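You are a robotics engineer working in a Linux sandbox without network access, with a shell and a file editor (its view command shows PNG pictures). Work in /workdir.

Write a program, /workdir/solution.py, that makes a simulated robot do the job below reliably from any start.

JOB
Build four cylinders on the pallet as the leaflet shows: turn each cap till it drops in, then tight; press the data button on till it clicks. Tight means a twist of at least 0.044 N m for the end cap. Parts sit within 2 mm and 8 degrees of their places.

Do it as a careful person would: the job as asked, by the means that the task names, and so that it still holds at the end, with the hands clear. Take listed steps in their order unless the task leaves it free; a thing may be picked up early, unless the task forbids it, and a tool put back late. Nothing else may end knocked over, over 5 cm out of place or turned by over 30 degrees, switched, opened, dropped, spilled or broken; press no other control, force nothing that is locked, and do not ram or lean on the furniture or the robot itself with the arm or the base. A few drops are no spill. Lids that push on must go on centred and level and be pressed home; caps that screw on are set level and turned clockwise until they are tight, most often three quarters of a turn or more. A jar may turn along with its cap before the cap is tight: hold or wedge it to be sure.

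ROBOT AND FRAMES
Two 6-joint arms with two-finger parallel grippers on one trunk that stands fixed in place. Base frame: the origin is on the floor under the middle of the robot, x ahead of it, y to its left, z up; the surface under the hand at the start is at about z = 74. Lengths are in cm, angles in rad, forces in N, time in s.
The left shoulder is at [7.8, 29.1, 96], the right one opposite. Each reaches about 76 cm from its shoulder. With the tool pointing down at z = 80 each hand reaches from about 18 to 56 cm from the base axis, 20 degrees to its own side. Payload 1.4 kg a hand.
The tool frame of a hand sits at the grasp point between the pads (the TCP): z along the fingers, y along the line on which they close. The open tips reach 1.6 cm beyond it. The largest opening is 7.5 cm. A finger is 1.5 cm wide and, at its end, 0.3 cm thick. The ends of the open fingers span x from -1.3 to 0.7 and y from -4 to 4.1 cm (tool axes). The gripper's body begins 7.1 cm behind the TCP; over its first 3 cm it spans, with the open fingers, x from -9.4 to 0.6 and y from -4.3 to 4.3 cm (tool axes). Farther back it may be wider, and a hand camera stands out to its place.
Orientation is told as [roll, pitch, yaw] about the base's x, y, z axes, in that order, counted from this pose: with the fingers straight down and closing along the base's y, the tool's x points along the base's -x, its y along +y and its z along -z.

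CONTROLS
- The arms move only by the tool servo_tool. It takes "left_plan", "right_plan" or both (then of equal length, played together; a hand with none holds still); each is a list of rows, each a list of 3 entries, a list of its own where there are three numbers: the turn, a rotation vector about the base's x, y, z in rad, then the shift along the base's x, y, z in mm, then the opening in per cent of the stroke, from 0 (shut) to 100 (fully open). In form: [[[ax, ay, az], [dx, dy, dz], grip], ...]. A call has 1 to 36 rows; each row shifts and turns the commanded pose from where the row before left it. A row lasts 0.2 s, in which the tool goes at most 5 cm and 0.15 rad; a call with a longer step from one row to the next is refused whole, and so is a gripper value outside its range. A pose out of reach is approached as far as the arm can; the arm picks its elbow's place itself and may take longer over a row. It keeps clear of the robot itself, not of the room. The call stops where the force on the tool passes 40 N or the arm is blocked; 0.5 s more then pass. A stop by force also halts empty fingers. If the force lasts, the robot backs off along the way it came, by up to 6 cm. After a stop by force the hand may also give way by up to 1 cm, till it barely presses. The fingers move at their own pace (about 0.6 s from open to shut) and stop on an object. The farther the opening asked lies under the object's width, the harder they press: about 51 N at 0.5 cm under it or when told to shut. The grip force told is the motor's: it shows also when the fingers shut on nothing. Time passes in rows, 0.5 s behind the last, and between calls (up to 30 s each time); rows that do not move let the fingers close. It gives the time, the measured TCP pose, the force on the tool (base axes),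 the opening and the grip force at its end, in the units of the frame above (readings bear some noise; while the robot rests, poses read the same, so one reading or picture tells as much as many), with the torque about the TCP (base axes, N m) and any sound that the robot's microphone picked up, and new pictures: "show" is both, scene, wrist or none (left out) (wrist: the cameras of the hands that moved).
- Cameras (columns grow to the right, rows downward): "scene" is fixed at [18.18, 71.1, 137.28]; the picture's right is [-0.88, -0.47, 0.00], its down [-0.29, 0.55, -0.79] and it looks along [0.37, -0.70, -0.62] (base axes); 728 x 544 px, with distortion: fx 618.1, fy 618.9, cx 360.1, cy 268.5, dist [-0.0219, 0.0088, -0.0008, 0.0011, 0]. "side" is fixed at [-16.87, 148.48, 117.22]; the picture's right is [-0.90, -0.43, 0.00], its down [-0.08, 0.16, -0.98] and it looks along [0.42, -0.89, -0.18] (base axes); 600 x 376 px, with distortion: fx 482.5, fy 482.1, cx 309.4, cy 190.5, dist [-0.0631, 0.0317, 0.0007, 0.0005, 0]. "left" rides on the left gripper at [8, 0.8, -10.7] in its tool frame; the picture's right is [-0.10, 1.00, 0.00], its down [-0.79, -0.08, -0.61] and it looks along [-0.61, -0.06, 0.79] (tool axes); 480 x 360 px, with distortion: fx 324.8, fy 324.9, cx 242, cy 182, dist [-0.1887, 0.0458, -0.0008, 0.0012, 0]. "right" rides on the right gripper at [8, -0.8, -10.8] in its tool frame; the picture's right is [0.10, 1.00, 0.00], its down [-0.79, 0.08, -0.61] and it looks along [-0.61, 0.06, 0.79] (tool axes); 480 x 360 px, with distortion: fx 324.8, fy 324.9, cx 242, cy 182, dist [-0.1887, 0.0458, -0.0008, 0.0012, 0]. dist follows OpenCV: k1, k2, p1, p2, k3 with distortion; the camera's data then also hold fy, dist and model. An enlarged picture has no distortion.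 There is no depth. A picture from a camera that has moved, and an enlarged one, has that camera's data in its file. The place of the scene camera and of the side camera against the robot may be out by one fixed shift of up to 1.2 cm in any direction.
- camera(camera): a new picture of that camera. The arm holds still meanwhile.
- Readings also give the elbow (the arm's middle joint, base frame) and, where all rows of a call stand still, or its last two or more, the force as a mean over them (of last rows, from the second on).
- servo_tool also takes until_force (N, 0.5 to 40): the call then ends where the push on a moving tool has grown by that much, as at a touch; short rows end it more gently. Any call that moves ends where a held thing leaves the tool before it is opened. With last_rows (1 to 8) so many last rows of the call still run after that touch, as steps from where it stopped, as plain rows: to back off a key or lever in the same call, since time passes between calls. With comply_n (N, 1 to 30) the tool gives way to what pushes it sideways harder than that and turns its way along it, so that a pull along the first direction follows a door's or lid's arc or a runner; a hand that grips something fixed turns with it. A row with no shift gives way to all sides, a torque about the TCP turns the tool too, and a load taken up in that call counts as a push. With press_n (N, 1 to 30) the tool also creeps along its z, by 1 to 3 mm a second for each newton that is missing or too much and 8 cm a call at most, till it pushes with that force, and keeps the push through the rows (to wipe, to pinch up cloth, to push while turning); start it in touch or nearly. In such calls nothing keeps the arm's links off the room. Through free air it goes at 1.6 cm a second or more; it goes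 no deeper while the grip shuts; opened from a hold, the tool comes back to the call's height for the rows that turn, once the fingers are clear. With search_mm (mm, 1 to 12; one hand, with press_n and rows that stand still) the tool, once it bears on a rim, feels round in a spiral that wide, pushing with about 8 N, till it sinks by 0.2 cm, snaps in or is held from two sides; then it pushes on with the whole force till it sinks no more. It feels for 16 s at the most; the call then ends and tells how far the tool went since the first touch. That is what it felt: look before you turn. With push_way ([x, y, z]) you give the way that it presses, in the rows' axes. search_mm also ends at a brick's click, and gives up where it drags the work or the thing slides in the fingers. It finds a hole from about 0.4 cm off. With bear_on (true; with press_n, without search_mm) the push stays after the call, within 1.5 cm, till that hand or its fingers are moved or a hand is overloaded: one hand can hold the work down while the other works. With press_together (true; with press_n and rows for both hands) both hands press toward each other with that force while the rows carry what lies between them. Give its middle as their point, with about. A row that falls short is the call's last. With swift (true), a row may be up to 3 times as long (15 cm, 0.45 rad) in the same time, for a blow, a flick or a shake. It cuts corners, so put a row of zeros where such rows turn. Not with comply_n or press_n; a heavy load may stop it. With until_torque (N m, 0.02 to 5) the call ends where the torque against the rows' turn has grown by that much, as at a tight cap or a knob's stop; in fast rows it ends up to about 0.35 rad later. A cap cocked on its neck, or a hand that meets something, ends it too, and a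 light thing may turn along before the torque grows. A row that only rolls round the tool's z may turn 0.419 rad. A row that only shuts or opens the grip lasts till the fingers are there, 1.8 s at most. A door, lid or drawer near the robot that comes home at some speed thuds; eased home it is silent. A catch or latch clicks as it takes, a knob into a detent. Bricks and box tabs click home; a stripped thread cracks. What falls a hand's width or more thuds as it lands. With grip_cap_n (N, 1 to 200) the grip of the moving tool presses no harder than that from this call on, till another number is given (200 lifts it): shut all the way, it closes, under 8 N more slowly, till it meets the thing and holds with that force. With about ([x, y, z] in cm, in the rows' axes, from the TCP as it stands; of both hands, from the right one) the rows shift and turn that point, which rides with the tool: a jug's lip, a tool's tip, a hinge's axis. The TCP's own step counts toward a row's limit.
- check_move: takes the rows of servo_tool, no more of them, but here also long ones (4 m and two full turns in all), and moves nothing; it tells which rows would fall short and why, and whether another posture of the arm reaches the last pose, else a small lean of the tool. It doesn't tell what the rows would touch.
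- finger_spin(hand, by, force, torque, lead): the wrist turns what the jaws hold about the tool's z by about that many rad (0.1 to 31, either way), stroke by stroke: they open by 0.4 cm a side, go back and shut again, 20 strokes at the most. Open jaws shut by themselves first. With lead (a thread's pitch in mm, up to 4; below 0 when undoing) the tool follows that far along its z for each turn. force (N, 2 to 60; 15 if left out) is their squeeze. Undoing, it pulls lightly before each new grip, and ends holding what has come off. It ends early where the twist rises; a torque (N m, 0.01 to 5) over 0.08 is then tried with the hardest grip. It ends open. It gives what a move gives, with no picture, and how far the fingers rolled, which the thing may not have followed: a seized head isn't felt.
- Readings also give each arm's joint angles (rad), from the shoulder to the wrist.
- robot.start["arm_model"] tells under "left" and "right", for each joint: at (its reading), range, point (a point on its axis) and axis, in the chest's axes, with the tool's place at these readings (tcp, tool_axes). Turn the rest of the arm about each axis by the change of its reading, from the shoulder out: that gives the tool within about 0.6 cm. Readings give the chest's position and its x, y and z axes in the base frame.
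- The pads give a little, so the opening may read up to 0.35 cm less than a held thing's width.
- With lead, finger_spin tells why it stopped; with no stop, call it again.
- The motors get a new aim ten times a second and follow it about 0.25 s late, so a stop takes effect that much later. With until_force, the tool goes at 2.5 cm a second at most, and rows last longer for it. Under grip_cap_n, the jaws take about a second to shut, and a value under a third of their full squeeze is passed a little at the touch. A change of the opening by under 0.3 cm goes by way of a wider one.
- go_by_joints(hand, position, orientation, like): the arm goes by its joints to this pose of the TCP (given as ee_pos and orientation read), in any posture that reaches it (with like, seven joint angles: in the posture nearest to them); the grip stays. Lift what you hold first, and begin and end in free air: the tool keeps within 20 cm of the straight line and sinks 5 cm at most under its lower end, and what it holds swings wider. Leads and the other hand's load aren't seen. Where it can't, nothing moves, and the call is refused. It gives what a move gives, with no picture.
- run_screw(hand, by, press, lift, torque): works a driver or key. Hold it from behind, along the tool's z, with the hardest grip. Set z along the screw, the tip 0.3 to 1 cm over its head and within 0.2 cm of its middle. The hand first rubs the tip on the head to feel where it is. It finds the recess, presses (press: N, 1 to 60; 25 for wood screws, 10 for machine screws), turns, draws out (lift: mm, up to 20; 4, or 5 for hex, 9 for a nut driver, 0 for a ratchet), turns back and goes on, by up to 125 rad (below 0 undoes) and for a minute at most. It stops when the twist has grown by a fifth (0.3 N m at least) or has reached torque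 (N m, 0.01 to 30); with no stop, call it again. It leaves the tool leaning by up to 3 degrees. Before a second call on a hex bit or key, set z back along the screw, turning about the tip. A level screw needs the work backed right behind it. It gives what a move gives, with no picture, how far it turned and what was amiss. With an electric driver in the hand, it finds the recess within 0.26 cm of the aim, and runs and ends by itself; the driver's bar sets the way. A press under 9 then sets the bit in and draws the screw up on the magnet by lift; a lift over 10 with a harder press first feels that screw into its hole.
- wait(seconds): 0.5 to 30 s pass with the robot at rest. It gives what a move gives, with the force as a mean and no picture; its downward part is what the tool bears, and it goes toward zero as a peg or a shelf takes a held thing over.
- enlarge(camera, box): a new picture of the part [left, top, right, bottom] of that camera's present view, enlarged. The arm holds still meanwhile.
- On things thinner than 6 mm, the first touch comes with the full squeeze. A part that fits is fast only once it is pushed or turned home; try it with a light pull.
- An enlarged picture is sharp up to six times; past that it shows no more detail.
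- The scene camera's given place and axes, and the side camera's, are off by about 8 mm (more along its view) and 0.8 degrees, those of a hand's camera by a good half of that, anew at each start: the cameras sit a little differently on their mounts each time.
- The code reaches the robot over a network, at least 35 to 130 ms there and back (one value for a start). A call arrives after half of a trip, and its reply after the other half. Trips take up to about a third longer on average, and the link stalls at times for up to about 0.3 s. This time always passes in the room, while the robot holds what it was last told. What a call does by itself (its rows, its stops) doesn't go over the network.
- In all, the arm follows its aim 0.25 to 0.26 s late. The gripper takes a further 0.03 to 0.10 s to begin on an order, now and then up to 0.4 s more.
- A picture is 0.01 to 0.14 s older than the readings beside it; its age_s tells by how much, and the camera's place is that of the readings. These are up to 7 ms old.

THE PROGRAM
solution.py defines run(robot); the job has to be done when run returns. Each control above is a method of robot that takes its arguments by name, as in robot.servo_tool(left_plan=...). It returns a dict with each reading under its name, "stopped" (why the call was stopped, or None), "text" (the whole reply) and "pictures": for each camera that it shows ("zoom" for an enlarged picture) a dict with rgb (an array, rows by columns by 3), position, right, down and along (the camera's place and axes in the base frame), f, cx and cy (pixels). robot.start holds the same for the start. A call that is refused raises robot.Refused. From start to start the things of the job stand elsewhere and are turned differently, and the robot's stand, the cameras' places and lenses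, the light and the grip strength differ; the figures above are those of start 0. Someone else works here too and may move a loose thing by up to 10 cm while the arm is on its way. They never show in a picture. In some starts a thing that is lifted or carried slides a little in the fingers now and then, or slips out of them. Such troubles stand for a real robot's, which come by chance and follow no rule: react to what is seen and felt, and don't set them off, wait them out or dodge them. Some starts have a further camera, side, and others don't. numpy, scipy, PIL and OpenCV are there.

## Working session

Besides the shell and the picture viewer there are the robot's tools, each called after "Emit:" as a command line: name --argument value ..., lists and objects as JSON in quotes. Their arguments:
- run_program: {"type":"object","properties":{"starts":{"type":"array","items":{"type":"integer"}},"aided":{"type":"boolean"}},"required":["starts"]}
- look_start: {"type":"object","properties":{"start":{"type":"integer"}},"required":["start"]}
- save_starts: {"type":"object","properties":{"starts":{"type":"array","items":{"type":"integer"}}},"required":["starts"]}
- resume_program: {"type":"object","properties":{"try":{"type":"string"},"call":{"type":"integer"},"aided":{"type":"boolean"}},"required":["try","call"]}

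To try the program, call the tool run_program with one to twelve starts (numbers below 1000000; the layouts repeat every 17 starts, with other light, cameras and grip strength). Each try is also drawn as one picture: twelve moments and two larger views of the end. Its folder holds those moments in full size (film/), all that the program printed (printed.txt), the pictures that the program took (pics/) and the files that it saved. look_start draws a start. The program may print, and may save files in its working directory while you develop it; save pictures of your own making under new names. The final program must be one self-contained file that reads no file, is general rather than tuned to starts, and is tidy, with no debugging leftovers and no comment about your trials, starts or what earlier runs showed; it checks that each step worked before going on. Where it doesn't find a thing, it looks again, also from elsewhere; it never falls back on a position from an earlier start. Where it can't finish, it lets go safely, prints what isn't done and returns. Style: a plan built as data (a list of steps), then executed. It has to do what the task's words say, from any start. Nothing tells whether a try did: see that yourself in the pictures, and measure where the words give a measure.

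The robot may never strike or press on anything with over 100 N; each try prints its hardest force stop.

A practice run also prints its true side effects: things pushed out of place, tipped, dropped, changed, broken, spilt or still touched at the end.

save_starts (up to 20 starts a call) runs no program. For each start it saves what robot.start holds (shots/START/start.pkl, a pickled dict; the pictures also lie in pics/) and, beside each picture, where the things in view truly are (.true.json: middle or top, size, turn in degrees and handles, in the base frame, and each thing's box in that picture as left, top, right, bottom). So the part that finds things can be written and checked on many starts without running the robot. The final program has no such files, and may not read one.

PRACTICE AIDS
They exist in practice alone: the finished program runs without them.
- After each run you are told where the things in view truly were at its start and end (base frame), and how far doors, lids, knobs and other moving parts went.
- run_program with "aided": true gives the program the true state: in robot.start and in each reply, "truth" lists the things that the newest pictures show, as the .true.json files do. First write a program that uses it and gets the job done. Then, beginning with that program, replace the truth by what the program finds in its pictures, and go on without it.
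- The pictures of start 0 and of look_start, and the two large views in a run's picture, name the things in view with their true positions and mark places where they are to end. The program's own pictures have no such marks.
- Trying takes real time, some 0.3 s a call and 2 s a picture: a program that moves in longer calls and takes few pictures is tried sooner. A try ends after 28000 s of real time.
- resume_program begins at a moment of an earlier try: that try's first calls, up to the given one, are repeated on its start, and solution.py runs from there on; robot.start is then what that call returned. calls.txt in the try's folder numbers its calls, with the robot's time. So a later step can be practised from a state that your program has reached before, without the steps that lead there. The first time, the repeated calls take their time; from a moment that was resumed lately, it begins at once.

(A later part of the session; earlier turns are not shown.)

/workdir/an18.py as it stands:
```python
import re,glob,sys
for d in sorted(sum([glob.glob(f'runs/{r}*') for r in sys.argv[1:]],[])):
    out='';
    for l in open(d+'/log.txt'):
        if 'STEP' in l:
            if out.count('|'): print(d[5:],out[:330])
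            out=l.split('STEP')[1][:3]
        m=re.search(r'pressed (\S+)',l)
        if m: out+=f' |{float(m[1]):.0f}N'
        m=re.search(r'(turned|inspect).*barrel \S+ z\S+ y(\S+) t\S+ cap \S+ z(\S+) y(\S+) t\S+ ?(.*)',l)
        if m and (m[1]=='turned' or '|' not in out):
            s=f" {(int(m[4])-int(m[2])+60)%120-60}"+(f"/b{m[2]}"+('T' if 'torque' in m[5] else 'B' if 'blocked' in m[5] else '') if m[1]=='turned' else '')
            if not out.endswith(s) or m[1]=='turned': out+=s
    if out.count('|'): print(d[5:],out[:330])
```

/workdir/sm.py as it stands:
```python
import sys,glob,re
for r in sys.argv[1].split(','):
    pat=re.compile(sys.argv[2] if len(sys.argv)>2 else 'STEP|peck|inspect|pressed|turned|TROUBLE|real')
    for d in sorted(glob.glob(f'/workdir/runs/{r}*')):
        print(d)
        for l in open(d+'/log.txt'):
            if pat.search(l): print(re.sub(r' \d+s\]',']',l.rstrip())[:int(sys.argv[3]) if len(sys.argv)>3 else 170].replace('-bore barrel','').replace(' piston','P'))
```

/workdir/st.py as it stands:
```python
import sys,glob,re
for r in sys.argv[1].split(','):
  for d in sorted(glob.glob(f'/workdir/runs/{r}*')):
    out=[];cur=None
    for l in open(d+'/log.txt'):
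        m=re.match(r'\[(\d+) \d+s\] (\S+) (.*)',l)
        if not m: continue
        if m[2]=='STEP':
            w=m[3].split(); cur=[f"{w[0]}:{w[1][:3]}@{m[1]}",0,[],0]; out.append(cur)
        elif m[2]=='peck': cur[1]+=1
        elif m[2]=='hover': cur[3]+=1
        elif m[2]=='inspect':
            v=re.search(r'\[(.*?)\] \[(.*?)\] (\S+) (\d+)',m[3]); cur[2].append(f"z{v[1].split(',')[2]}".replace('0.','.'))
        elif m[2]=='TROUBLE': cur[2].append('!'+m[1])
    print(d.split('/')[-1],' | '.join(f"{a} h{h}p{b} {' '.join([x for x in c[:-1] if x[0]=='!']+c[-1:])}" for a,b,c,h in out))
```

Emit:
run_program --starts '[68,73,75,80,83,69,87,81,82,84,76,71]' --aided true

```text
start 68: the program ran to its end; ended at 1288 s after 1088 calls; force stops 0; side effects: none; picture: runs/047_start68/film.png
truly, at the start (base frame, cm): workpiece pallet middle [55.2, 6.6, 76.4], turned 92.0 degrees; wide-bore barrel middle [32.5, 19.8, 75.2], turned -121.0 degrees; large piston middle [40.6, 29.1, 75.1], turned -40.0 degrees; coil spring middle [52.4, 28.5, 74.8], turned 38.0 degrees; narrow-bore barrel middle [59.0, 36.9, 75.2], turned -32.0 degrees; small piston middle [36.5, -8.8, 75.1], turned -24.0 degrees; coil spring middle [32.4, -12.5, 74.8], turned -18.0 degrees; wide-bore barrel middle [39.6, 13.9, 75.2], turned 171.0 degrees; large piston middle [46.3, 16.5, 75.1], turned 153.0 degrees; coil spring middle [38.1, 2.9, 74.8], turned 24.0 degrees; narrow-bore barrel middle [61.6, 20.9, 75.2], turned 63.0 degrees; small piston middle [27.7, 27.6, 75.1], turned 104.0 degrees; coil spring middle [54.2, -12.4, 74.8], turned -50.0 degrees; end cap middle [60.3, -19.8, 74.4], turned 6.0 degrees; end cap middle [50.4, -4.3, 74.4], turned 40.0 degrees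; end cap middle [42.3, -11.1, 74.4], turned -89.0 degrees
truly, at the end (base frame, cm): workpiece pallet middle [55.2, 6.6, 76.4], turned 92.0 degrees; wide-bore barrel middle [49.6, 9.6, 78.7], turned -146.0 degrees; large piston middle [49.6, 9.6, 78.8], turned -73.0 degrees; coil spring middle [49.6, 9.5, 79.0], turned 6.0 degrees; narrow-bore barrel middle [49.9, 3.0, 78.7], turned -103.0 degrees; small piston middle [60.7, 10.1, 78.8], turned -4.0 degrees; coil spring middle [60.7, 10.2, 79.0], turned 7.0 degrees; wide-bore barrel middle [60.9, 3.4, 78.7], turned 142.0 degrees; large piston middle [60.9, 3.4, 78.8], turned 113.0 degrees; coil spring middle [60.9, 3.3, 79.0], turned 9.0 degrees; narrow-bore barrel middle [60.7, 10.1, 78.7], turned 38.0 degrees; small piston middle [49.9, 3.0, 78.8], turned 91.0 degrees; coil spring middle [49.9, 3.0, 79.0], turned -67.0 degrees; end cap middle [60.9, 3.4, 80.0], turned 15.0 degrees; end cap middle [49.6, 9.6, 80.0], turned 95.0 degrees; end cap middle [49.9, 3.0, 80.0], turned -103.0 degrees
[1088 1288s] real 1662.93 cpu 174.05

start 73: the program ran to its end; ended at 1232 s after 1069 calls; force stops 0; side effects: none; picture: runs/047_start73/film.png
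truly, at the start (base frame, cm): workpiece pallet middle [38.3, -8.9, 76.4], turned 0.0 degrees; wide-bore barrel middle [39.9, 7.8, 75.2], turned -160.0 degrees; large piston middle [20.5, -17.5, 75.1], turned -20.0 degrees; coil spring middle [46.7, 3.7, 74.8], turned 42.0 degrees; narrow-bore barrel middle [53.6, 9.8, 75.2], turned -147.0 degrees; small piston middle [30.5, 7.6, 75.1], turned -8.0 degrees; coil spring middle [38.9, -41.7, 74.8], turned 119.0 degrees; wide-bore barrel middle [20.7, -11.0, 75.2], turned 87.0 degrees; large piston middle [30.3, 13.0, 75.1], turned -146.0 degrees; coil spring middle [45.9, -21.5, 74.8], turned -101.0 degrees; narrow-bore barrel middle [50.4, -6.8, 75.2], turned 159.0 degrees; small piston middle [23.5, 10.9, 75.1], turned 93.0 degrees; coil spring middle [30.3, -33.9, 74.8], turned -22.0 degrees; end cap middle [40.8, -27.4, 74.4], turned -167.0 degrees; end cap middle [43.9, -36.0, 74.4], turned 108.0 degrees; end cap middle [51.5, -18.2, 74.4], turned 54.0 degrees
truly, at the end (base frame, cm): workpiece pallet middle [38.3, -8.9, 76.4], turned 0.0 degrees; wide-bore barrel middle [41.7, -3.3, 78.7], turned -177.0 degrees; large piston middle [35.0, -14.5, 78.8], turned -44.0 degrees; coil spring middle [41.8, -3.4, 79.0], turned -3.0 degrees; narrow-bore barrel middle [35.1, -3.3, 78.7], turned 168.0 degrees; small piston middle [41.7, -14.5, 78.8], turned -52.0 degrees; coil spring middle [35.1, -14.5, 79.0], turned 152.0 degrees; wide-bore barrel middle [35.0, -14.5, 78.7], turned 67.0 degrees; large piston middle [41.6, -3.3, 78.8], turned 160.0 degrees; coil spring middle [35.1, -3.3, 79.0], turned -63.0 degrees; narrow-bore barrel middle [41.6, -14.5, 78.7], turned 170.0 degrees; small piston middle [35.0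, -3.3, 78.8], turned 68.0 degrees; coil spring middle [41.7, -14.5, 79.0], turned -11.0 degrees; end cap middle [41.6, -14.5, 80.0], turned 173.0 degrees; end cap middle [41.7, -3.3, 80.0], turned -158.0 degrees; end cap middle [35.1, -3.3, 80.0], turned 62.0 degrees
wide-bore barrel at pocket 2: the fingers did not get round the wide-bore barrel
large piston at pocket 1: the large piston is not where it was seen
large piston at pocket 1: the large piston would not go in
[1069 1232s] real 1558.91 cpu 182.59

start 75: the program ran to its end; ended at 1166 s after 1039 calls; force stops 0; side effects: none; picture: runs/047_start75/film.png
truly, at the start (base frame, cm): workpiece pallet middle [44.4, 13.4, 76.4], turned 173.0 degrees; wide-bore barrel middle [29.4, 18.8, 75.2], turned 148.0 degrees; large piston middle [49.2, 39.4, 75.1], turned 54.0 degrees; coil spring middle [38.3, -19.9, 74.8], turned 38.0 degrees; narrow-bore barrel middle [20.8, 15.0, 75.2], turned 49.0 degrees; small piston middle [25.1, 30.2, 75.1], turned -83.0 degrees; coil spring middle [36.3, -15.0, 74.8], turned -1.0 degrees; wide-bore barrel middle [47.3, 28.3, 75.2], turned 64.0 degrees; large piston middle [28.5, 13.5, 75.1], turned -178.0 degrees; coil spring middle [43.2, -3.8, 74.8], turned -101.0 degrees; narrow-bore barrel middle [26.3, 36.6, 75.2], turned 137.0 degrees; small piston middle [29.0, 3.8, 75.1], turned -91.0 degrees; coil spring middle [40.1, -14.5, 74.8], turned -110.0 degrees; end cap middle [24.9, -1.4, 74.4], turned 22.0 degrees; end cap middle [23.3, -13.4, 74.4], turned 86.0 degrees; end cap middle [20.2, 7.9, 74.4], turned -117.0 degrees
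truly, at the end (base frame, cm): workpiece pallet middle [44.4, 13.4, 76.4], turned 173.0 degrees; wide-bore barrel middle [48.4, 18.5, 78.7], turned 167.0 degrees; large piston middle [48.4, 18.5, 78.8], turned 15.0 degrees; coil spring middle [40.5, 8.3, 79.0], turned -3.0 degrees; narrow-bore barrel middle [41.8, 19.3, 78.7], turned 67.0 degrees; small piston middle [41.9, 19.4, 78.8], turned -67.0 degrees; wide-bore barrel middle [40.5, 8.3, 78.7], turned 9.0 degrees; large piston middle [40.5, 8.3, 78.8], turned 157.0 degrees; coil spring middle [47.1, 7.4, 79.0], turned -99.0 degrees; narrow-bore barrel middle [47.1, 7.5, 78.7], turned 35.0 degrees; small piston middle [47.0, 7.4, 78.8], turned -82.0 degrees; end cap middle [48.4, 18.5, 80.0], turned 42.0 degrees; end cap middle [40.5, 8.3, 80.0], turned 121.0 degrees; end cap middle [41.8, 19.3, 80.0], turned -165.0 degrees; end cap middle [47.1, 7.5, 80.0], turned -69.0 degrees; data button middle [44.4, 13.4, 78.9], turned 145.0 degrees
spring at pocket 4: the spring is not where it was seen
[1039 1166s] real 1507.25 cpu 172.33

start 80: the program ran to its end; ended at 1700 s after 1491 calls; force stops 0; side effects: none; picture: runs/047_start80/film.png
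truly, at the start (base frame, cm): workpiece pallet middle [50.2, -3.3, 76.4], turned -178.0 degrees; wide-bore barrel middle [38.6, 23.9, 75.2], turned -89.0 degrees; large piston middle [47.1, -16.8, 75.1], turned -82.0 degrees; coil spring middle [28.5, 0.5, 74.8], turned -55.0 degrees; narrow-bore barrel middle [47.7, 17.2, 75.2], turned -97.0 degrees; small piston middle [63.0, -7.9, 75.1], turned -105.0 degrees; coil spring middle [63.6, -16.0, 74.8], turned 170.0 degrees; wide-bore barrel middle [61.1, 6.4, 75.2], turned 162.0 degrees; large piston middle [50.2, 23.0, 75.1], turned -22.0 degrees; coil spring middle [28.5, -32.0, 74.8], turned -169.0 degrees; narrow-bore barrel middle [59.1, 18.5, 75.2], turned 178.0 degrees; small piston middle [42.4, 9.9, 75.1], turned -109.0 degrees; coil spring middle [35.1, -19.5, 74.8], turned 12.0 degrees; end cap middle [58.3, -17.8, 74.4], turned -155.0 degrees; end cap middle [52.6, -24.9, 74.4], turned 101.0 degrees; end cap middle [34.9, -11.3, 74.4], turned 19.0 degrees
truly, at the end (base frame, cm): workpiece pallet middle [50.2, -3.2, 76.4], turned -179.0 degrees; wide-bore barrel middle [53.4, 2.4, 78.7], turned 179.0 degrees; large piston middle [47.1, -8.8, 78.8], turned -89.0 degrees; coil spring middle [46.8, 2.3, 79.0], turned -55.0 degrees; narrow-bore barrel middle [46.8, 2.3, 78.7], turned -137.0 degrees; small piston middle [53.6, -8.6, 78.8], turned -116.0 degrees; coil spring middle [53.6, 2.4, 79.0], turned 147.0 degrees; wide-bore barrel middle [47.0, -8.8, 78.7], turned 123.0 degrees; large piston middle [53.5, 2.4, 78.8], turned -89.0 degrees; coil spring middle [47.0, -8.9, 79.0], turned 154.0 degrees; narrow-bore barrel middle [53.6, -8.6, 78.7], turned 101.0 degrees; small piston middle [46.8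, 2.3, 78.8], turned -139.0 degrees; coil spring middle [53.7, -8.6, 79.0], turned 6.0 degrees; end cap middle [47.0, -8.8, 80.0], turned 128.0 degrees; end cap middle [53.6, -8.6, 80.0], turned 113.0 degrees; end cap middle [46.8, 2.3, 80.0], turned -8.0 degrees
[1491 1700s] real 2248.04 cpu 264.87

start 83: the program ran to its end; ended at 1201 s after 1078 calls; force stops 0; side effects: none; picture: runs/047_start83/film.png
truly, at the start (base frame, cm): workpiece pallet middle [40.3, 4.1, 76.4], turned -88.0 degrees; wide-bore barrel middle [48.8, 17.6, 75.2], turned 95.0 degrees; large piston middle [38.8, 16.5, 75.1], turned 76.0 degrees; coil spring middle [25.3, -7.9, 74.8], turned 11.0 degrees; narrow-bore barrel middle [33.8, 25.8, 75.2], turned 60.0 degrees; small piston middle [21.3, 21.1, 75.1], turned -11.0 degrees; coil spring middle [21.7, -8.7, 74.8], turned -3.0 degrees; wide-bore barrel middle [26.0, 11.9, 75.2], turned 117.0 degrees; large piston middle [41.0, 33.9, 75.1], turned 158.0 degrees; coil spring middle [46.4, -17.9, 74.8], turned 170.0 degrees; narrow-bore barrel middle [30.5, 34.3, 75.2], turned -83.0 degrees; small piston middle [18.3, 29.7, 75.1], turned -129.0 degrees; coil spring middle [31.3, -8.1, 74.8], turned 72.0 degrees; end cap middle [28.8, -14.7, 74.4], turned 64.0 degrees; end cap middle [22.4, 3.0, 74.4], turned 17.0 degrees; end cap middle [51.1, -7.6, 74.4], turned 89.0 degrees
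truly, at the end (base frame, cm): workpiece pallet middle [40.3, 4.1, 76.4], turned -89.0 degrees; wide-bore barrel middle [46.0, 1.0, 78.7], turned 54.0 degrees; large piston middle [34.8, 7.3, 78.8], turned 34.0 degrees; coil spring middle [34.9, 0.6, 79.0], turned -17.0 degrees; narrow-bore barrel middle [34.9, 0.6, 78.7], turned 16.0 degrees; small piston middle [34.9, 0.6, 78.8], turned -76.0 degrees; coil spring middle [34.7, 7.3, 79.0], turned -12.0 degrees; wide-bore barrel middle [34.7, 7.3, 78.7], turned 110.0 degrees; large piston middle [46.0, 0.9, 78.8], turned 105.0 degrees; coil spring middle [46.1, 1.0, 79.0], turned -161.0 degrees; narrow-bore barrel middle [45.8, 7.5, 78.7], turned -134.0 degrees; small piston middle [45.8, 7.5, 78.8], turned -135.0 degrees; end cap middle [45.8, 7.5, 80.0], turned 91.0 degrees; end cap middle [34.7, 7.3, 80.0], turned -17.0 degrees; end cap middle [46.0, 1.0, 80.0], turned 58.0 degrees; end cap middle [34.9, 0.6, 80.0], turned -88.0 degrees
large piston at pocket 1: the large piston is not where it was seen
[1078 1201s] real 1512.28 cpu 161.2

start 69: the program ran to its end; ended at 1416 s after 1206 calls; force stops 0; side effects: none; picture: runs/047_start69/film.png
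truly, at the start (base frame, cm): workpiece pallet middle [38.8, 2.5, 76.4], turned 180.0 degrees; wide-bore barrel middle [59.3, 31.4, 75.2], turned 114.0 degrees; large piston middle [27.4, 3.2, 75.1], turned -11.0 degrees; coil spring middle [41.3, -16.9, 74.8], turned -116.0 degrees; narrow-bore barrel middle [49.9, -1.1, 75.2], turned -154.0 degrees; small piston middle [31.2, 21.0, 75.1], turned -62.0 degrees; coil spring middle [24.6, 10.5, 74.8], turned -156.0 degrees; wide-bore barrel middle [39.3, 24.8, 75.2], turned 6.0 degrees; large piston middle [35.5, 16.0, 75.1], turned -171.0 degrees; coil spring middle [52.3, -24.5, 74.8], turned -53.0 degrees; narrow-bore barrel middle [31.3, 35.1, 75.2], turned 41.0 degrees; small piston middle [48.7, 14.5, 75.1], turned -66.0 degrees; coil spring middle [24.4, -4.3, 74.8], turned -3.0 degrees; end cap middle [41.7, -29.7, 74.4], turned 56.0 degrees; end cap middle [25.6, -10.3, 74.4], turned 16.0 degrees; end cap middle [27.9, -26.3, 74.4], turned 64.0 degrees
truly, at the end (base frame, cm): workpiece pallet middle [38.7, 2.5, 76.4], turned -180.0 degrees; wide-bore barrel middle [35.5, -3.0, 78.7], turned 51.0 degrees; large piston middle [42.1, 8.0, 78.8], turned 13.0 degrees; coil spring middle [35.6, -2.9, 79.0], turned -146.0 degrees; narrow-bore barrel middle [42.1, -2.9, 78.7], turned -137.0 degrees; small piston middle [35.4, 7.9, 78.8], turned -90.0 degrees; wide-bore barrel middle [42.1, 8.0, 78.7], turned -24.0 degrees; large piston middle [35.5, -3.0, 78.8], turned 151.0 degrees; coil spring middle [42.1, -2.9, 79.0], turned -23.0 degrees; narrow-bore barrel middle [35.4, 7.9, 78.7], turned -19.0 degrees; small piston middle [42.1, -2.9, 78.8], turned -121.0 degrees; coil spring middle [42.0, 7.9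, 79.0], turned 50.0 degrees; end cap middle [35.4, 7.9, 80.0], turned 101.0 degrees; end cap middle [42.1, 8.0, 80.0], turned 103.0 degrees; end cap middle [42.1, -2.9, 80.0], turned 1.0 degrees; end cap middle [35.5, -3.0, 80.0], turned -51.0 degrees
large piston at pocket 1: the large piston is not where it was seen
[1206 1416s] real 1729.61 cpu 192.14

start 87: the program ran to its end; ended at 1418 s after 1201 calls; force stops 0; side effects: none; picture: runs/047_start87/film.png
truly, at the start (base frame, cm): workpiece pallet middle [58.0, -9.3, 76.4], turned -174.0 degrees; wide-bore barrel middle [41.8, 6.0, 75.2], turned 60.0 degrees; large piston middle [39.9, -16.7, 75.1], turned -110.0 degrees; coil spring middle [52.4, 10.7, 74.8], turned 158.0 degrees; narrow-bore barrel middle [64.7, 23.3, 75.2], turned 112.0 degrees; small piston middle [46.1, -24.4, 75.1], turned 18.0 degrees; coil spring middle [54.4, -32.6, 74.8], turned 121.0 degrees; wide-bore barrel middle [52.1, 18.6, 75.2], turned 149.0 degrees; large piston middle [33.0, -19.5, 75.1], turned 27.0 degrees; coil spring middle [37.3, -32.6, 74.8], turned 11.0 degrees; narrow-bore barrel middle [34.9, 17.3, 75.2], turned 93.0 degrees; small piston middle [53.3, 6.3, 75.1], turned 170.0 degrees; coil spring middle [33.8, -11.3, 74.8], turned -152.0 degrees; end cap middle [44.1, -30.3, 74.4], turned 0.0 degrees; end cap middle [53.6, -38.9, 74.4], turned 6.0 degrees; end cap middle [41.0, -37.9, 74.4], turned -123.0 degrees
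truly, at the end (base frame, cm): workpiece pallet middle [58.0, -9.3, 76.4], turned -174.0 degrees; wide-bore barrel middle [55.2, -15.2, 78.7], turned 24.0 degrees; large piston middle [55.3, -15.2, 78.8], turned -123.0 degrees; coil spring middle [60.9, -3.4, 79.0], turned 115.0 degrees; narrow-bore barrel middle [62.0, -14.4, 78.7], turned 48.0 degrees; small piston middle [54.1, -4.1, 78.8], turned 32.0 degrees; coil spring middle [55.2, -15.2, 79.0], turned 148.0 degrees; wide-bore barrel middle [60.6, -3.5, 78.7], turned 99.0 degrees; large piston middle [60.7, -3.4, 78.8], turned 20.0 degrees; narrow-bore barrel middle [54.1, -4.1, 78.7], turned 57.0 degrees; small piston middle [62.0, -14.5, 78.8], turned 115.0 degrees; coil spring middle [62.0, -14.5, 79.0], turned -180.0 degrees; end cap middle [55.2, -15.2, 80.0], turned 7.0 degrees; end cap middle [62.0, -14.4, 80.0], turned -59.0 degrees; end cap middle [54.1, -4.1, 80.0], turned -178.0 degrees; end cap middle [60.6, -3.5, 80.0], turned 96.0 degrees
[1201 1418s] real 1740.48 cpu 187.87

start 81: the program ran to its end; ended at 1224 s after 1077 calls; force stops 0; side effects: none; picture: runs/047_start81/film.png
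truly, at the start (base frame, cm): workpiece pallet middle [52.6, 6.5, 76.4], turned -96.0 degrees; wide-bore barrel middle [33.1, 26.9, 75.2], turned -96.0 degrees; large piston middle [39.4, 13.3, 75.1], turned 176.0 degrees; coil spring middle [31.3, 9.8, 74.8], turned -155.0 degrees; narrow-bore barrel middle [64.0, 23.3, 75.2], turned 106.0 degrees; small piston middle [38.9, 19.4, 75.1], turned 98.0 degrees; coil spring middle [38.3, 9.3, 74.8], turned 18.0 degrees; wide-bore barrel middle [50.7, -8.7, 75.2], turned -14.0 degrees; large piston middle [32.0, 18.4, 75.1], turned 116.0 degrees; coil spring middle [59.6, -16.9, 74.8], turned -31.0 degrees; narrow-bore barrel middle [50.1, 29.8, 75.2], turned 0.0 degrees; small piston middle [45.0, 22.4, 75.1], turned -172.0 degrees; coil spring middle [28.1, -20.9, 74.8], turned 0.0 degrees; end cap middle [43.6, -8.7, 74.4], turned -97.0 degrees; end cap middle [64.8, -16.2, 74.4], turned -96.0 degrees; end cap middle [58.6, -8.2, 74.4], turned 43.0 degrees
truly, at the end (base frame, cm): workpiece pallet middle [52.6, 6.5, 76.4], turned -96.0 degrees; wide-bore barrel middle [47.5, 10.3, 78.7], turned -122.0 degrees; large piston middle [57.9, 2.6, 78.8], turned 167.0 degrees; coil spring middle [58.5, 9.3, 79.0], turned -148.0 degrees; narrow-bore barrel middle [58.6, 9.2, 78.7], turned 84.0 degrees; small piston middle [58.5, 9.2, 78.8], turned 84.0 degrees; coil spring middle [47.6, 10.2, 79.0], turned 21.0 degrees; wide-bore barrel middle [57.9, 2.6, 78.7], turned 8.0 degrees; large piston middle [47.5, 10.3, 78.8], turned 109.0 degrees; coil spring middle [46.8, 3.8, 79.0], turned -40.0 degrees; narrow-bore barrel middle [46.8, 3.8, 78.7], turned -73.0 degrees; small piston middle [46.8, 3.8, 78.8], turned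 122.0 degrees; coil spring middle [57.9, 2.6, 79.0], turned 33.0 degrees; end cap middle [47.5, 10.3, 80.0], turned -112.0 degrees; end cap middle [57.9, 2.6, 80.0], turned -96.0 degrees; end cap middle [46.8, 3.8, 80.0], turned 31.0 degrees
[1077 1224s] real 1625.55 cpu 184.69

start 82: the program ran to its end; ended at 1028 s after 902 calls; force stops 0; side effects: none; picture: runs/047_start82/film.png
truly, at the start (base frame, cm): workpiece pallet middle [50.4, 21.9, 76.4], turned 178.0 degrees; wide-bore barrel middle [66.1, 9.3, 75.2], turned 46.0 degrees; large piston middle [60.2, 41.2, 75.1], turned -88.0 degrees; coil spring middle [28.3, -0.7, 74.8], turned -99.0 degrees; narrow-bore barrel middle [39.8, 33.0, 75.2], turned -107.0 degrees; small piston middle [38.6, 42.4, 75.1], turned 140.0 degrees; coil spring middle [28.3, -9.0, 74.8], turned -107.0 degrees; wide-bore barrel middle [63.8, 27.5, 75.2], turned -67.0 degrees; large piston middle [60.0, 18.3, 75.1], turned 173.0 degrees; coil spring middle [33.5, -19.6, 74.8], turned 166.0 degrees; narrow-bore barrel middle [32.3, 31.8, 75.2], turned -21.0 degrees; small piston middle [47.4, 8.9, 75.1], turned -97.0 degrees; coil spring middle [40.2, 3.0, 74.8], turned 164.0 degrees; end cap middle [34.5, -3.0, 74.4], turned -8.0 degrees; end cap middle [54.6, 7.3, 74.4], turned 136.0 degrees; end cap middle [51.3, -4.1, 74.4], turned 19.0 degrees
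truly, at the end (base frame, cm): workpiece pallet middle [50.4, 21.9, 76.4], turned 178.0 degrees; wide-bore barrel middle [47.0, 16.4, 78.7], turned 6.0 degrees; large piston middle [54.0, 27.3, 78.8], turned -104.0 degrees; coil spring middle [47.1, 16.4, 79.0], turned -84.0 degrees; narrow-bore barrel middle [53.7, 16.2, 78.7], turned -152.0 degrees; small piston middle [53.7, 16.2, 78.8], turned 96.0 degrees; coil spring middle [47.4, 27.5, 79.0], turned -63.0 degrees; wide-bore barrel middle [54.0, 27.3, 78.7], turned -82.0 degrees; large piston middle [47.0, 16.4, 78.8], turned -172.0 degrees; coil spring middle [53.7, 16.3, 79.0], turned -138.0 degrees; narrow-bore barrel middle [47.4, 27.5, 78.7], turned -39.0 degrees; small piston middle [47.3, 27.5, 78.8], turned -87.0 degrees; coil spring middle [54.0, 27.2, 79.0], turned -174.0 degrees; end cap middle [54.0, 27.3, 80.0], turned 25.0 degrees; end cap middle [47.4, 27.5, 80.0], turned 90.0 degrees; end cap middle [47.0, 16.4, 80.0], turned 19.0 degrees
[902 1028s] real 1335.73 cpu 141.14

start 84: the program ran to its end; ended at 1376 s after 1150 calls; force stops 0; side effects: none; picture: runs/047_start84/film.png
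truly, at the start (base frame, cm): workpiece pallet middle [48.8, -7.5, 76.4], turned 180.0 degrees; wide-bore barrel middle [62.8, 28.2, 75.2], turned -100.0 degrees; large piston middle [30.3, -1.2, 75.1], turned 15.0 degrees; coil spring middle [47.7, -19.4, 74.8], turned -164.0 degrees; narrow-bore barrel middle [39.6, 19.7, 75.2], turned 177.0 degrees; small piston middle [62.5, -18.6, 75.1], turned 15.0 degrees; coil spring middle [43.0, 5.3, 74.8], turned 27.0 degrees; wide-bore barrel middle [56.9, 17.4, 75.2], turned -136.0 degrees; large piston middle [33.1, 16.7, 75.1], turned 90.0 degrees; coil spring middle [34.6, -15.4, 74.8], turned -142.0 degrees; narrow-bore barrel middle [53.5, 6.4, 75.2], turned 166.0 degrees; small piston middle [29.2, 20.6, 75.1], turned 157.0 degrees; coil spring middle [38.8, -35.5, 74.8], turned -63.0 degrees; end cap middle [53.9, -37.4, 74.4], turned -125.0 degrees; end cap middle [72.0, -31.4, 74.4], turned 46.0 degrees; end cap middle [58.7, -7.2, 74.4], turned 2.0 degrees
truly, at the end (base frame, cm): workpiece pallet middle [48.5, -7.6, 76.4], turned 179.0 degrees; wide-bore barrel middle [51.9, -2.1, 78.7], turned -158.0 degrees; large piston middle [45.1, -13.0, 78.8], turned -22.0 degrees; coil spring middle [45.1, -12.9, 79.0], turned -160.0 degrees; narrow-bore barrel middle [51.8, -13.1, 78.7], turned 126.0 degrees; small piston middle [51.9, -13.1, 78.8], turned 10.0 degrees; coil spring middle [52.0, -2.1, 79.0], turned 45.0 degrees; wide-bore barrel middle [45.2, -13.1, 78.7], turned 119.0 degrees; large piston middle [52.0, -2.0, 78.8], turned 51.0 degrees; coil spring middle [51.8, -13.1, 79.0], turned -166.0 degrees; narrow-bore barrel middle [45.3, -2.0, 78.7], turned -169.0 degrees; small piston middle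 [45.3, -2.0, 78.8], turned 141.0 degrees; coil spring middle [45.4, -2.0, 79.0], turned -66.0 degrees; end cap middle [45.2, -13.1, 80.0], turned -124.0 degrees; end cap middle [51.9, -2.1, 80.0], turned 83.0 degrees; end cap middle [51.8, -13.1, 80.0], turned -120.0 degrees
end cap at pocket 1: the end cap is not where it was seen
[1150 1376s] real 1695.47 cpu 182.91

start 76: the program ran to its end; ended at 1468 s after 1254 calls; force stops 0; side effects: none; picture: runs/047_start76/film.png
truly, at the start (base frame, cm): workpiece pallet middle [38.8, -2.5, 76.4], turned 180.0 degrees; wide-bore barrel middle [52.1, 2.4, 75.2], turned 167.0 degrees; large piston middle [22.3, 15.6, 75.1], turned 166.0 degrees; coil spring middle [40.7, -24.0, 74.8], turned -121.0 degrees; narrow-bore barrel middle [50.2, 13.0, 75.2], turned -164.0 degrees; small piston middle [32.8, 23.5, 75.1], turned 50.0 degrees; coil spring middle [21.9, -21.1, 74.8], turned 165.0 degrees; wide-bore barrel middle [36.8, -17.6, 75.2], turned 87.0 degrees; large piston middle [22.5, 2.4, 75.1], turned 87.0 degrees; coil spring middle [36.7, -22.9, 74.8], turned 78.0 degrees; narrow-bore barrel middle [51.5, -7.6, 75.2], turned -66.0 degrees; small piston middle [35.2, 16.3, 75.1], turned 149.0 degrees; coil spring middle [53.3, -13.0, 74.8], turned -95.0 degrees; end cap middle [24.3, -14.3, 74.4], turned 105.0 degrees; end cap middle [47.7, -17.9, 74.4], turned 67.0 degrees; end cap middle [34.4, 11.0, 74.4], turned 110.0 degrees
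truly, at the end (base frame, cm): workpiece pallet middle [38.8, -2.5, 76.4], turned -180.0 degrees; wide-bore barrel middle [42.1, 3.0, 78.7], turned 113.0 degrees; large piston middle [42.1, 3.0, 78.8], turned 180.0 degrees; coil spring middle [42.2, -8.1, 79.0], turned -106.0 degrees; narrow-bore barrel middle [35.5, 3.0, 78.7], turned 157.0 degrees; small piston middle [42.2, -8.1, 78.8], turned 15.0 degrees; coil spring middle [35.6, -8.2, 79.0], turned 152.0 degrees; wide-bore barrel middle [35.5, -8.1, 78.7], turned 99.0 degrees; large piston middle [35.5, -8.1, 78.8], turned 117.0 degrees; narrow-bore barrel middle [42.2, -8.1, 78.7], turned -108.0 degrees; small piston middle [35.5, 3.0, 78.8], turned 124.0 degrees; coil spring middle [42.2, 3.0, 79.0], turned -65.0 degrees; end cap middle [35.5, 3.0, 80.0], turned 155.0 degrees; end cap middle [42.2, -8.1, 80.0], turned 30.0 degrees; end cap middle [42.1, 3.0, 80.0], turned -13.0 degrees; end cap middle [35.5, -8.1, 80.0], turned -146.0 degrees
end cap at pocket 2: the left arm was stopped: out of reach
[1254 1468s] real 1840.4 cpu 223.99

start 71: the program ran to its end; ended at 1177 s after 1067 calls; force stops 0; side effects: none; picture: runs/047_start71/film.png
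truly, at the start (base frame, cm): workpiece pallet middle [41.6, -3.3, 76.4], turned 178.0 degrees; wide-bore barrel middle [58.8, 15.9, 75.2], turned 78.0 degrees; large piston middle [35.5, 22.7, 75.1], turned 34.0 degrees; coil spring middle [60.4, -14.9, 74.8], turned -24.0 degrees; narrow-bore barrel middle [52.6, 14.1, 75.2], turned -174.0 degrees; small piston middle [31.6, -5.0, 75.1], turned -169.0 degrees; coil spring middle [34.4, -39.0, 74.8], turned -102.0 degrees; wide-bore barrel middle [40.7, 20.9, 75.2], turned 95.0 degrees; large piston middle [32.0, -11.5, 75.1], turned 103.0 degrees; coil spring middle [56.0, -15.0, 74.8], turned 88.0 degrees; narrow-bore barrel middle [39.2, 11.4, 75.2], turned -78.0 degrees; small piston middle [32.9, 18.4, 75.1], turned -133.0 degrees; coil spring middle [28.1, -19.0, 74.8], turned -149.0 degrees; end cap middle [54.8, 0.3, 74.4], turned 7.0 degrees; end cap middle [48.5, -26.1, 74.4], turned -100.0 degrees; end cap middle [36.3, -19.4, 74.4], turned -170.0 degrees
truly, at the end (base frame, cm): workpiece pallet middle [41.7, -3.3, 76.4], turned 178.0 degrees; wide-bore barrel middle [38.3, -8.7, 78.7], turned 21.0 degrees; large piston middle [45.3, 2.1, 78.8], turned 19.0 degrees; coil spring middle [38.5, 2.3, 79.0], turned 7.0 degrees; narrow-bore barrel middle [38.6, 2.3, 78.7], turned 139.0 degrees; small piston middle [44.9, -8.9, 78.8], turned 164.0 degrees; coil spring middle [38.3, -8.7, 79.0], turned -45.0 degrees; wide-bore barrel middle [45.2, 2.1, 78.7], turned 82.0 degrees; large piston middle [38.2, -8.8, 78.8], turned 104.0 degrees; coil spring middle [45.3, 2.1, 79.0], turned 113.0 degrees; narrow-bore barrel middle [44.9, -8.9, 78.7], turned -114.0 degrees; small piston middle [38.6, 2.3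, 78.8], turned -160.0 degrees; coil spring middle [44.9, -9.0, 79.0], turned 166.0 degrees; end cap middle [45.2, 2.1, 80.0], turned -22.0 degrees; end cap middle [44.9, -8.9, 80.0], turned -116.0 degrees; end cap middle [38.6, 2.3, 80.0], turned 139.0 degrees
[1067 1177s] real 1529.1 cpu 170.32
```

```bash
cd /workdir && rm -rf src_047 && cp -r src src_047; python3 st.py 047 | sed 's/ z-\?\.[0-9]*//g' | cut -c1-620; python3 an18.py 047 2>&1 | grep -v '  2  ' | cut -c5-230
```

```text
047_start68 0:fin@0 h0p0  | 1:dat@104 h1p1 | 2:dat@141 h0p0 | 3:wid@152 h4p2 | 4:nar@187 h3p1 | 5:nar@218 h8p2 | 6:wid@265 h4p2 | 7:lar@300 h1p1 | 8:sma@326 h6p3 | 9:sma@369 h3p1 | 10:lar@398 h4p3 | 11:spr@435 h3p1 | 12:spr@463 h5p2 | 13:spr@505 h4p2 | 14:spr@543 h4p1 | 15:end@576 h7p0 | 16:end@660 h0p0 | 17:end@719 h3p0 | 18:end@762 h0p0 | 19:end@804 h8p0 | 20:end@905 h0p0 | 21:end@937 h13p0 | 22:end@1050 h0p0
047_start69 0:fin@0 h0p0  | 1:dat@81 h4p1 | 2:dat@131 h0p0 | 3:wid@142 h2p1 | 4:nar@167 h2p1 | 5:nar@198 h4p2 | 6:wid@235 h6p2 | 7:lar@278 h7p5 !284 | 8:sma@364 h8p2 | 9:sma@410 h1p1 | 10:lar@435 h3p1 | 11:spr@467 h2p1 | 12:spr@495 h5p2 | 13:spr@538 h8p4 | 14:spr@593 h4p1 | 15:end@630 h16p0 | 16:end@849 h0p0 | 17:end@880 h7p0 | 18:end@952 h0p0 | 19:end@983 h5p0 | 20:end@1064 h0p0 | 21:end@1095 h9p0 | 22:end@1169 h0p0
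047_start71 0:fin@0 h0p0  | 1:dat@60 h3p1 | 2:dat@90 h0p0 | 3:wid@101 h11p4 | 4:nar@168 h4p1 | 5:nar@203 h3p1 | 6:wid@237 h6p2 | 7:lar@281 h18p6 | 8:sma@370 h6p3 | 9:sma@419 h3p2 | 10:lar@454 h10p5 | 11:spr@538 h5p2 | 12:spr@575 h1p1 | 13:spr@598 h5p2 | 14:spr@638 h4p1 | 15:end@685 h7p0 | 16:end@773 h0p0 | 17:end@804 h6p0 | 18:end@873 h0p0 | 19:end@904 h6p0 | 20:end@964 h0p0 | 21:end@996 h1p0 | 22:end@1038 h0p0
047_start73 0:fin@0 h0p0  | 1:dat@85 h2p1 | 2:dat@111 h0p0 | 3:wid@122 h5p1 | 4:nar@157 h5p2 | 5:nar@195 h4p2 | 6:wid@230 h8p2 !259 | 7:lar@347 h25p14 !353 !479 | 8:sma@520 h5p3 | 9:sma@560 h5p2 | 10:lar@598 h5p3 | 11:spr@655 h5p1 | 12:spr@691 h7p3 | 13:spr@739 h2p1 | 14:spr@765 h2p1 | 15:end@806 h1p0 | 16:end@830 h0p0 | 17:end@852 h5p0 | 18:end@898 h0p0 | 19:end@929 h5p0 | 20:end@972 h0p0 | 21:end@994 h1p0 | 22:end@1032 h0p0
047_start75 0:fin@0 h0p0  | 1:dat@74 h3p1 | 2:dat@120 h0p0 | 3:wid@131 h4p1 | 4:nar@170 h8p4 | 5:nar@223 h3p1 | 6:wid@251 h7p3 | 7:lar@300 h2p1 | 8:sma@328 h7p2 | 9:sma@373 h7p4 | 10:lar@422 h7p2 | 11:spr@465 h4p1 | 12:spr@498 h11p5 | 13:spr@566 h4p1 !580 | 14:spr@630 h3p1 | 15:end@679 h1p0 | 16:end@699 h0p0 | 17:end@748 h3p0 | 18:end@775 h0p0 | 19:end@806 h6p0 | 20:end@930 h0p0 | 21:end@961 h1p0 | 22:end@983 h0p0
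047_start76 0:fin@0 h0p0  | 1:dat@133 h1p1 | 2:dat@160 h0p0 | 3:wid@171 h8p3 | 4:nar@241 h6p2 | 5:nar@286 h2p1 | 6:wid@317 h5p2 | 7:lar@359 h16p7 | 8:sma@462 h11p4 | 9:sma@530 h8p3 | 10:lar@583 h11p4 | 11:spr@652 h2p1 | 12:spr@680 h2p1 | 13:spr@710 h7p2 | 14:spr@753 h1p1 | 15:end@791 h12p0 | 16:end@893 h0p0 | 17:end@925 h9p0 | 18:end@1003 h0p0 | 19:end@1034 h4p0 | 20:end@1082 h0p0 | 21:end@1114 h6p0 !1155 | 22:end@1217 h0p0
047_start80 0:fin@0 h0p0  | 1:dat@284 h7p1 | 2:dat@328 h0p0 | 3:wid@339 h5p1 | 4:nar@380 h4p2 | 5:nar@444 h2p1 | 6:wid@475 h3p1 | 7:lar@507 h3p1 | 8:sma@541 h14p4 | 9:sma@631 h15p5 | 10:lar@714 h7p2 | 11:spr@762 h4p1 | 12:spr@800 h3p2 | 13:spr@831 h24p12 | 14:spr@963 h1p1 | 15:end@988 h4p0 | 16:end@1056 h0p0 | 17:end@1118 h1p0 | 18:end@1158 h0p0 | 19:end@1189 h5p0 | 20:end@1273 h0p0 | 21:end@1322 h18p0 | 22:end@1454 h0p0
047_start81 0:fin@0 h0p0  | 1:dat@96 h3p1 | 2:dat@125 h0p0 | 3:wid@137 h2p1 | 4:nar@163 h7p2 | 5:nar@211 h5p2 | 6:wid@253 h24p8 | 7:lar@367 h12p6 | 8:sma@437 h1p1 | 9:sma@459 h2p1 | 10:lar@484 h1p1 | 11:spr@506 h3p1 | 12:spr@534 h3p1 | 13:spr@562 h3p2 | 14:spr@603 h3p1 | 15:end@635 h5p0 | 16:end@683 h0p0 | 17:end@714 h10p0 | 18:end@826 h0p0 | 19:end@857 h5p0 | 20:end@945 h0p0 | 21:end@977 h3p0 | 22:end@1041 h0p0
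047_start82 0:fin@0 h0p0  | 1:dat@89 h2p1 | 2:dat@115 h0p0 | 3:wid@126 h6p2 | 4:nar@169 h4p1 | 5:nar@200 h6p2 | 6:wid@245 h4p2 | 7:lar@294 h2p1 | 8:sma@324 h5p4 | 9:sma@370 h4p3 | 10:lar@408 h5p2 | 11:spr@447 h5p1 | 12:spr@481 h3p1 | 13:spr@512 h5p3 | 14:spr@552 h2p1 | 15:end@577 h1p0 | 16:end@614 h0p0 | 17:end@646 h3p0 | 18:end@709 h0p0 | 19:end@741 h5p0 | 20:end@788 h0p0 | 21:end@819 h4p0 | 22:end@865 h0p0
047_start83 0:fin@0 h0p0  | 1:dat@132 h2p1 | 2:dat@157 h0p0 | 3:wid@168 h7p2 | 4:nar@212 h3p1 | 5:nar@240 h5p1 | 6:wid@274 h4p2 | 7:lar@308 h7p2 !315 | 8:sma@366 h4p1 | 9:sma@400 h7p2 | 10:lar@463 h5p2 | 11:spr@501 h3p1 | 12:spr@533 h10p4 | 13:spr@593 h3p1 | 14:spr@626 h2p1 | 15:end@655 h7p0 | 16:end@733 h0p0 | 17:end@764 h7p0 | 18:end@858 h0p0 | 19:end@889 h2p0 | 20:end@931 h0p0 | 21:end@962 h3p0 | 22:end@1022 h0p0
047_start84 0:fin@0 h0p0  | 1:dat@79 h3p1 | 2:dat@110 h0p0 | 3:wid@121 h2p1 | 4:nar@173 h16p3 | 5:nar@248 h3p2 | 6:wid@285 h4p3 | 7:lar@339 h2p1 | 8:sma@367 h3p1 | 9:sma@396 h3p1 | 10:lar@425 h12p6 | 11:spr@498 h2p1 | 12:spr@524 h3p1 | 13:spr@556 h3p2 | 14:spr@590 h3p1 | 15:end@620 h1p0 !629 | 16:end@707 h0p0 | 17:end@738 h6p0 | 18:end@835 h0p0 | 19:end@866 h6p0 | 20:end@933 h0p0 | 21:end@965 h12p0 | 22:end@1113 h0p0
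047_start87 0:fin@0 h0p0  | 1:dat@83 h2p1 | 2:dat@114 h0p0 | 3:wid@125 h6p2 | 4:nar@185 h3p2 | 5:nar@237 h14p4 | 6:wid@311 h7p2 | 7:lar@359 h2p1 | 8:sma@387 h3p1 | 9:sma@436 h2p1 | 10:lar@466 h4p1 | 11:spr@500 h6p2 | 12:spr@560 h3p2 | 13:spr@595 h13p3 | 14:spr@665 h3p1 | 15:end@699 h9p0 | 16:end@818 h0p0 | 17:end@842 h8p0 | 18:end@944 h0p0 | 19:end@968 h11p0 | 20:end@1103 h0p0 | 21:end@1134 h3p0 | 22:end@1164 h0p0
start68  16 39 |14N 17/b172 0/b172 -6/b170B |14N -6/b167 -7/b164B |14N -7/b163T |14N -6/b154 -6/b151B -6/b147B -7/b143 |14N -6/b141T |14N -7/b142T
start68  18 45 |14N 29/b-70 12/b-71 0/b-74 0/b-80 |14N 0/b-85 0/b-91 0/b-100 0/b-101 |14N 0/b-102T |14N 0/b-103T
start68  20 |14N |14N |14N
start68  22 46 |14N 30/b-135 13/b-136 1/b-138 1/b-140 |14N 1/b-144T |14N 1/b-146T
start69  16 53 |14N 36/b-14 19/b-15 7/b-17 7/b-20 |14N 7/b-21T |14N 7/b-24T
start69  18 -57 |14N 46/b-122 30/b-123 18/b-126 18/b-133 |14N 18/b-134T |14N 18/b-137T
start69  20 44 |14N 29/b-12 11/b-12 -1/b-14 -1/b-17 |14N 0/b-18T |14N 0/b-19T
start69  22 |14N |14N |14N
start71  16 -59 |14N 45/b91 28/b90 17/b87 16/b84 |14N 17/b82T |14N 16/b82T
start71  18 43 |14N 27/b-103 10/b-104 -2/b-106 -2/b-110 |14N -2/b-111T |14N -2/b-114T
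start71  20 45 |14N 28/b153 12/b152 0/b150 0/b146 |14N 0/b143T |14N 0/b139T
start71  22 |14N |14N
start73  16 -56 |14N 47/b-171 31/b-172 18/b-175T |14N 19/b-177T
start73  18 48 |14N 32/b-178 15/b-179 3/b179 3/b175 |14N 3/b171T |14N 3/b170T
start73  20 59 |14N 42/b172 26/b171 15/b168T |14N 14/b168T
start73  22 |14N |14N |14N
start75  16 40 |14N 23/b-170 7/b-171 -5/b-174 -6/b-178 |14N -5/b178T |14N -5/b175 -5/b172 -5/b169 |14N -5/b167T |14N -5/b167T
start75  18 |14N |14N |14N
start75  20 53 |14N 36/b79 20/b78 8/b76 8/b72 |14N 8/b69T |14N 8/b67T
start75  22 37 |14N 20/b40 4/b39 -9/b37 -8/b32 |14N -8/b31T |14N -9/b27 -8/b22 -8/b17 -8/b11 |14N -8/b10T |14N -8/b9T
start76  16 39 |14N 24/b120 7/b119 -5/b117 -5/b114 |14N -6/b113T |14N -5/b112T
start76  18 -57 |14N 46/b-102 30/b-103 18/b-105 18/b-107 |14N 18/b-107T |14N 18/b-108T
start76  20 44 |14N 27/b164 10/b163 -2/b161 -1/b158 |14N -1/b157T |14N -2/b157T
start76  22 |14N |14N |14N
start80  16 |14N |14N |14N |14N |14N |14N
start80  18 57 |14N 40/b114 23/b114 12/b111 12/b106 |14N 12/b105T |14N 12/b102T
start80  20 53 |14N 37/b-108 20/b-109 8/b-111 9/b-115 |14N 9/b-119T |14N 8/b-122 8/b-123 9/b-124 |14N 9/b-132T |14N 8/b-136T
start80  22 51 |14N 35/b139 18/b138 6/b134 5/b129 |14N 5/b127T |14N 5/b123T
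start81  16 55 |14N 39/b-116 22/b-117 10/b-119 11/b-121 |14N 11/b-122T |14N 10/b-122T
start81  18 |14N |14N |14N
start81  20 28 |14N 13/b-66 -4/b-67 -16/b-69 -16/b-72 |14N -17/b-72T |14N -16/b-73T
start81  22 -59 |14N 37/b15B 24/b12B |14N 16/b11T |14N 16/b8T
start82  16 32 |14N 15/b-68 -2/b-69 -14/b-71 -13/b-74 |14N -14/b-78T |14N -13/b-82T
start82  18 |14N |14N |14N
start82  20 55 |14N 38/b-26 22/b-27 9/b-29 10/b-32 |14N 9/b-35T |14N 10/b-40T
start82  22 57 |14N 41/b26 25/b25 13/b21 12/b13 |14N 13/b9T |14N 13/b6T
start83  16 49 |14N 32/b63 15/b62 4/b60 3/b58 |14N 4/b56T |14N 3/b55T
start83  18 |14N |14N |14N
start83  20 30 |14N 13/b-127 -3/b-128 -16/b-129 -16/b-132 |14N -16/b-133T |14N -15/b-134T
start83  22 38 |14N 21/b135 5/b134 -7/b132 -8/b129 |14N -8/b128T |14N -7/b124 -8/b120 -7/b115 -7/b112 |14N -8/b111T |14N -7/b110T
start84  16 47 |14N 30/b-148 14/b-149 2/b-151 1/b-157 |14N 2/b-157T |14N 2/b-158T
start84  18 39 |14N 22/b141 6/b140 -5/b136 -6/b128 |14N -5/b127T |14N -6/b126T
start84  20 |14N |14N |14N
start84  22 42 |14N 26/b129 9/b129 -3/b126 -3/b122 |14N -3/b121T |14N -3/b119T
start87  16 |14N |14N
start87  18 58 |14N 42/b57 24/b57 13/b54B 13/b49T |14N 13/b48T
start87  20 49 |14N 34/b64 16/b64 5/b61 4/b58 |14N 4/b58T |14N 5/b57T
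start87  22 29 |14N 12/b31 -4/b30 -17/b29 -16/b25 |14N -17/b25T |14N -17/b25T
```

```bash
cd /workdir && for r in runs/047_*; do n=$(basename $r); grep -A1 ' lifted ' $r/log.txt >/dev/null; python3 sm.py $n 'lifted|along' 160 | awk -v n=$n '$2=="lifted"{z=$6} $2=="along"{printf "%s %s %s stay %s hang %s d %.2f\n", n,$1,z,$3,$5,$5-$3}'; done | sort -k9 -g -r | head -14; grep -h TROUBLE runs/047_*/log.txt; grep -c "regrip" runs/047_*/log.txt
```

```text
047_start68 [861] z79.2 stay 0.29 hang 0.73 d 0.44
047_start81 [913] z79.2 stay 0.39 hang 0.64 d 0.25
047_start69 [1047] z78.7 stay 0.63 hang 0.86 d 0.23
047_start76 [851] z78.7 stay 0.58 hang 0.78 d 0.20
047_start75 [890] z78.7 stay 0.66 hang 0.85 d 0.19
047_start76 [967] z78.7 stay 0.57 hang 0.67 d 0.10
047_start81 [794] z78.7 stay 0.56 hang 0.65 d 0.09
047_start80 [1387] z78.7 stay 0.75 hang 0.83 d 0.08
047_start75 [853] z78.7 stay 0.81 hang 0.89 d 0.08
047_start71 [734] z78.7 stay 0.64 hang 0.72 d 0.08
047_start80 [1238] z78.7 stay 0.84 hang 0.9 d 0.06
047_start80 [1367] z78.7 stay 0.68 hang 0.72 d 0.04
047_start73 [958] z78.7 stay 0.67 hang 0.71 d 0.04
047_start69 [808] z78.7 stay 0.83 hang 0.86 d 0.03
[284 297s] TROUBLE the large piston is not where it was seen
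[259 283s] TROUBLE the fingers did not get round the wide-bore barrel
[353 383s] TROUBLE the large piston is not where it was seen
[479 501s] TROUBLE the large piston would not go in
[580 549s] TROUBLE the spring is not where it was seen
[1155 1341s] TROUBLE the left arm was stopped: out of reach
[315 256s] TROUBLE the large piston is not where it was seen
[629 708s] TROUBLE the end cap is not where it was seen
runs/047_start68/log.txt:8
runs/047_start69/log.txt:10
runs/047_start71/log.txt:4
runs/047_start73/log.txt:2
runs/047_start75/log.txt:3
runs/047_start76/log.txt:7
runs/047_start80/log.txt:4
runs/047_start81/log.txt:5
runs/047_start82/log.txt:1
runs/047_start83/log.txt:7
runs/047_start84/log.txt:6
runs/047_start87/log.txt:8
```

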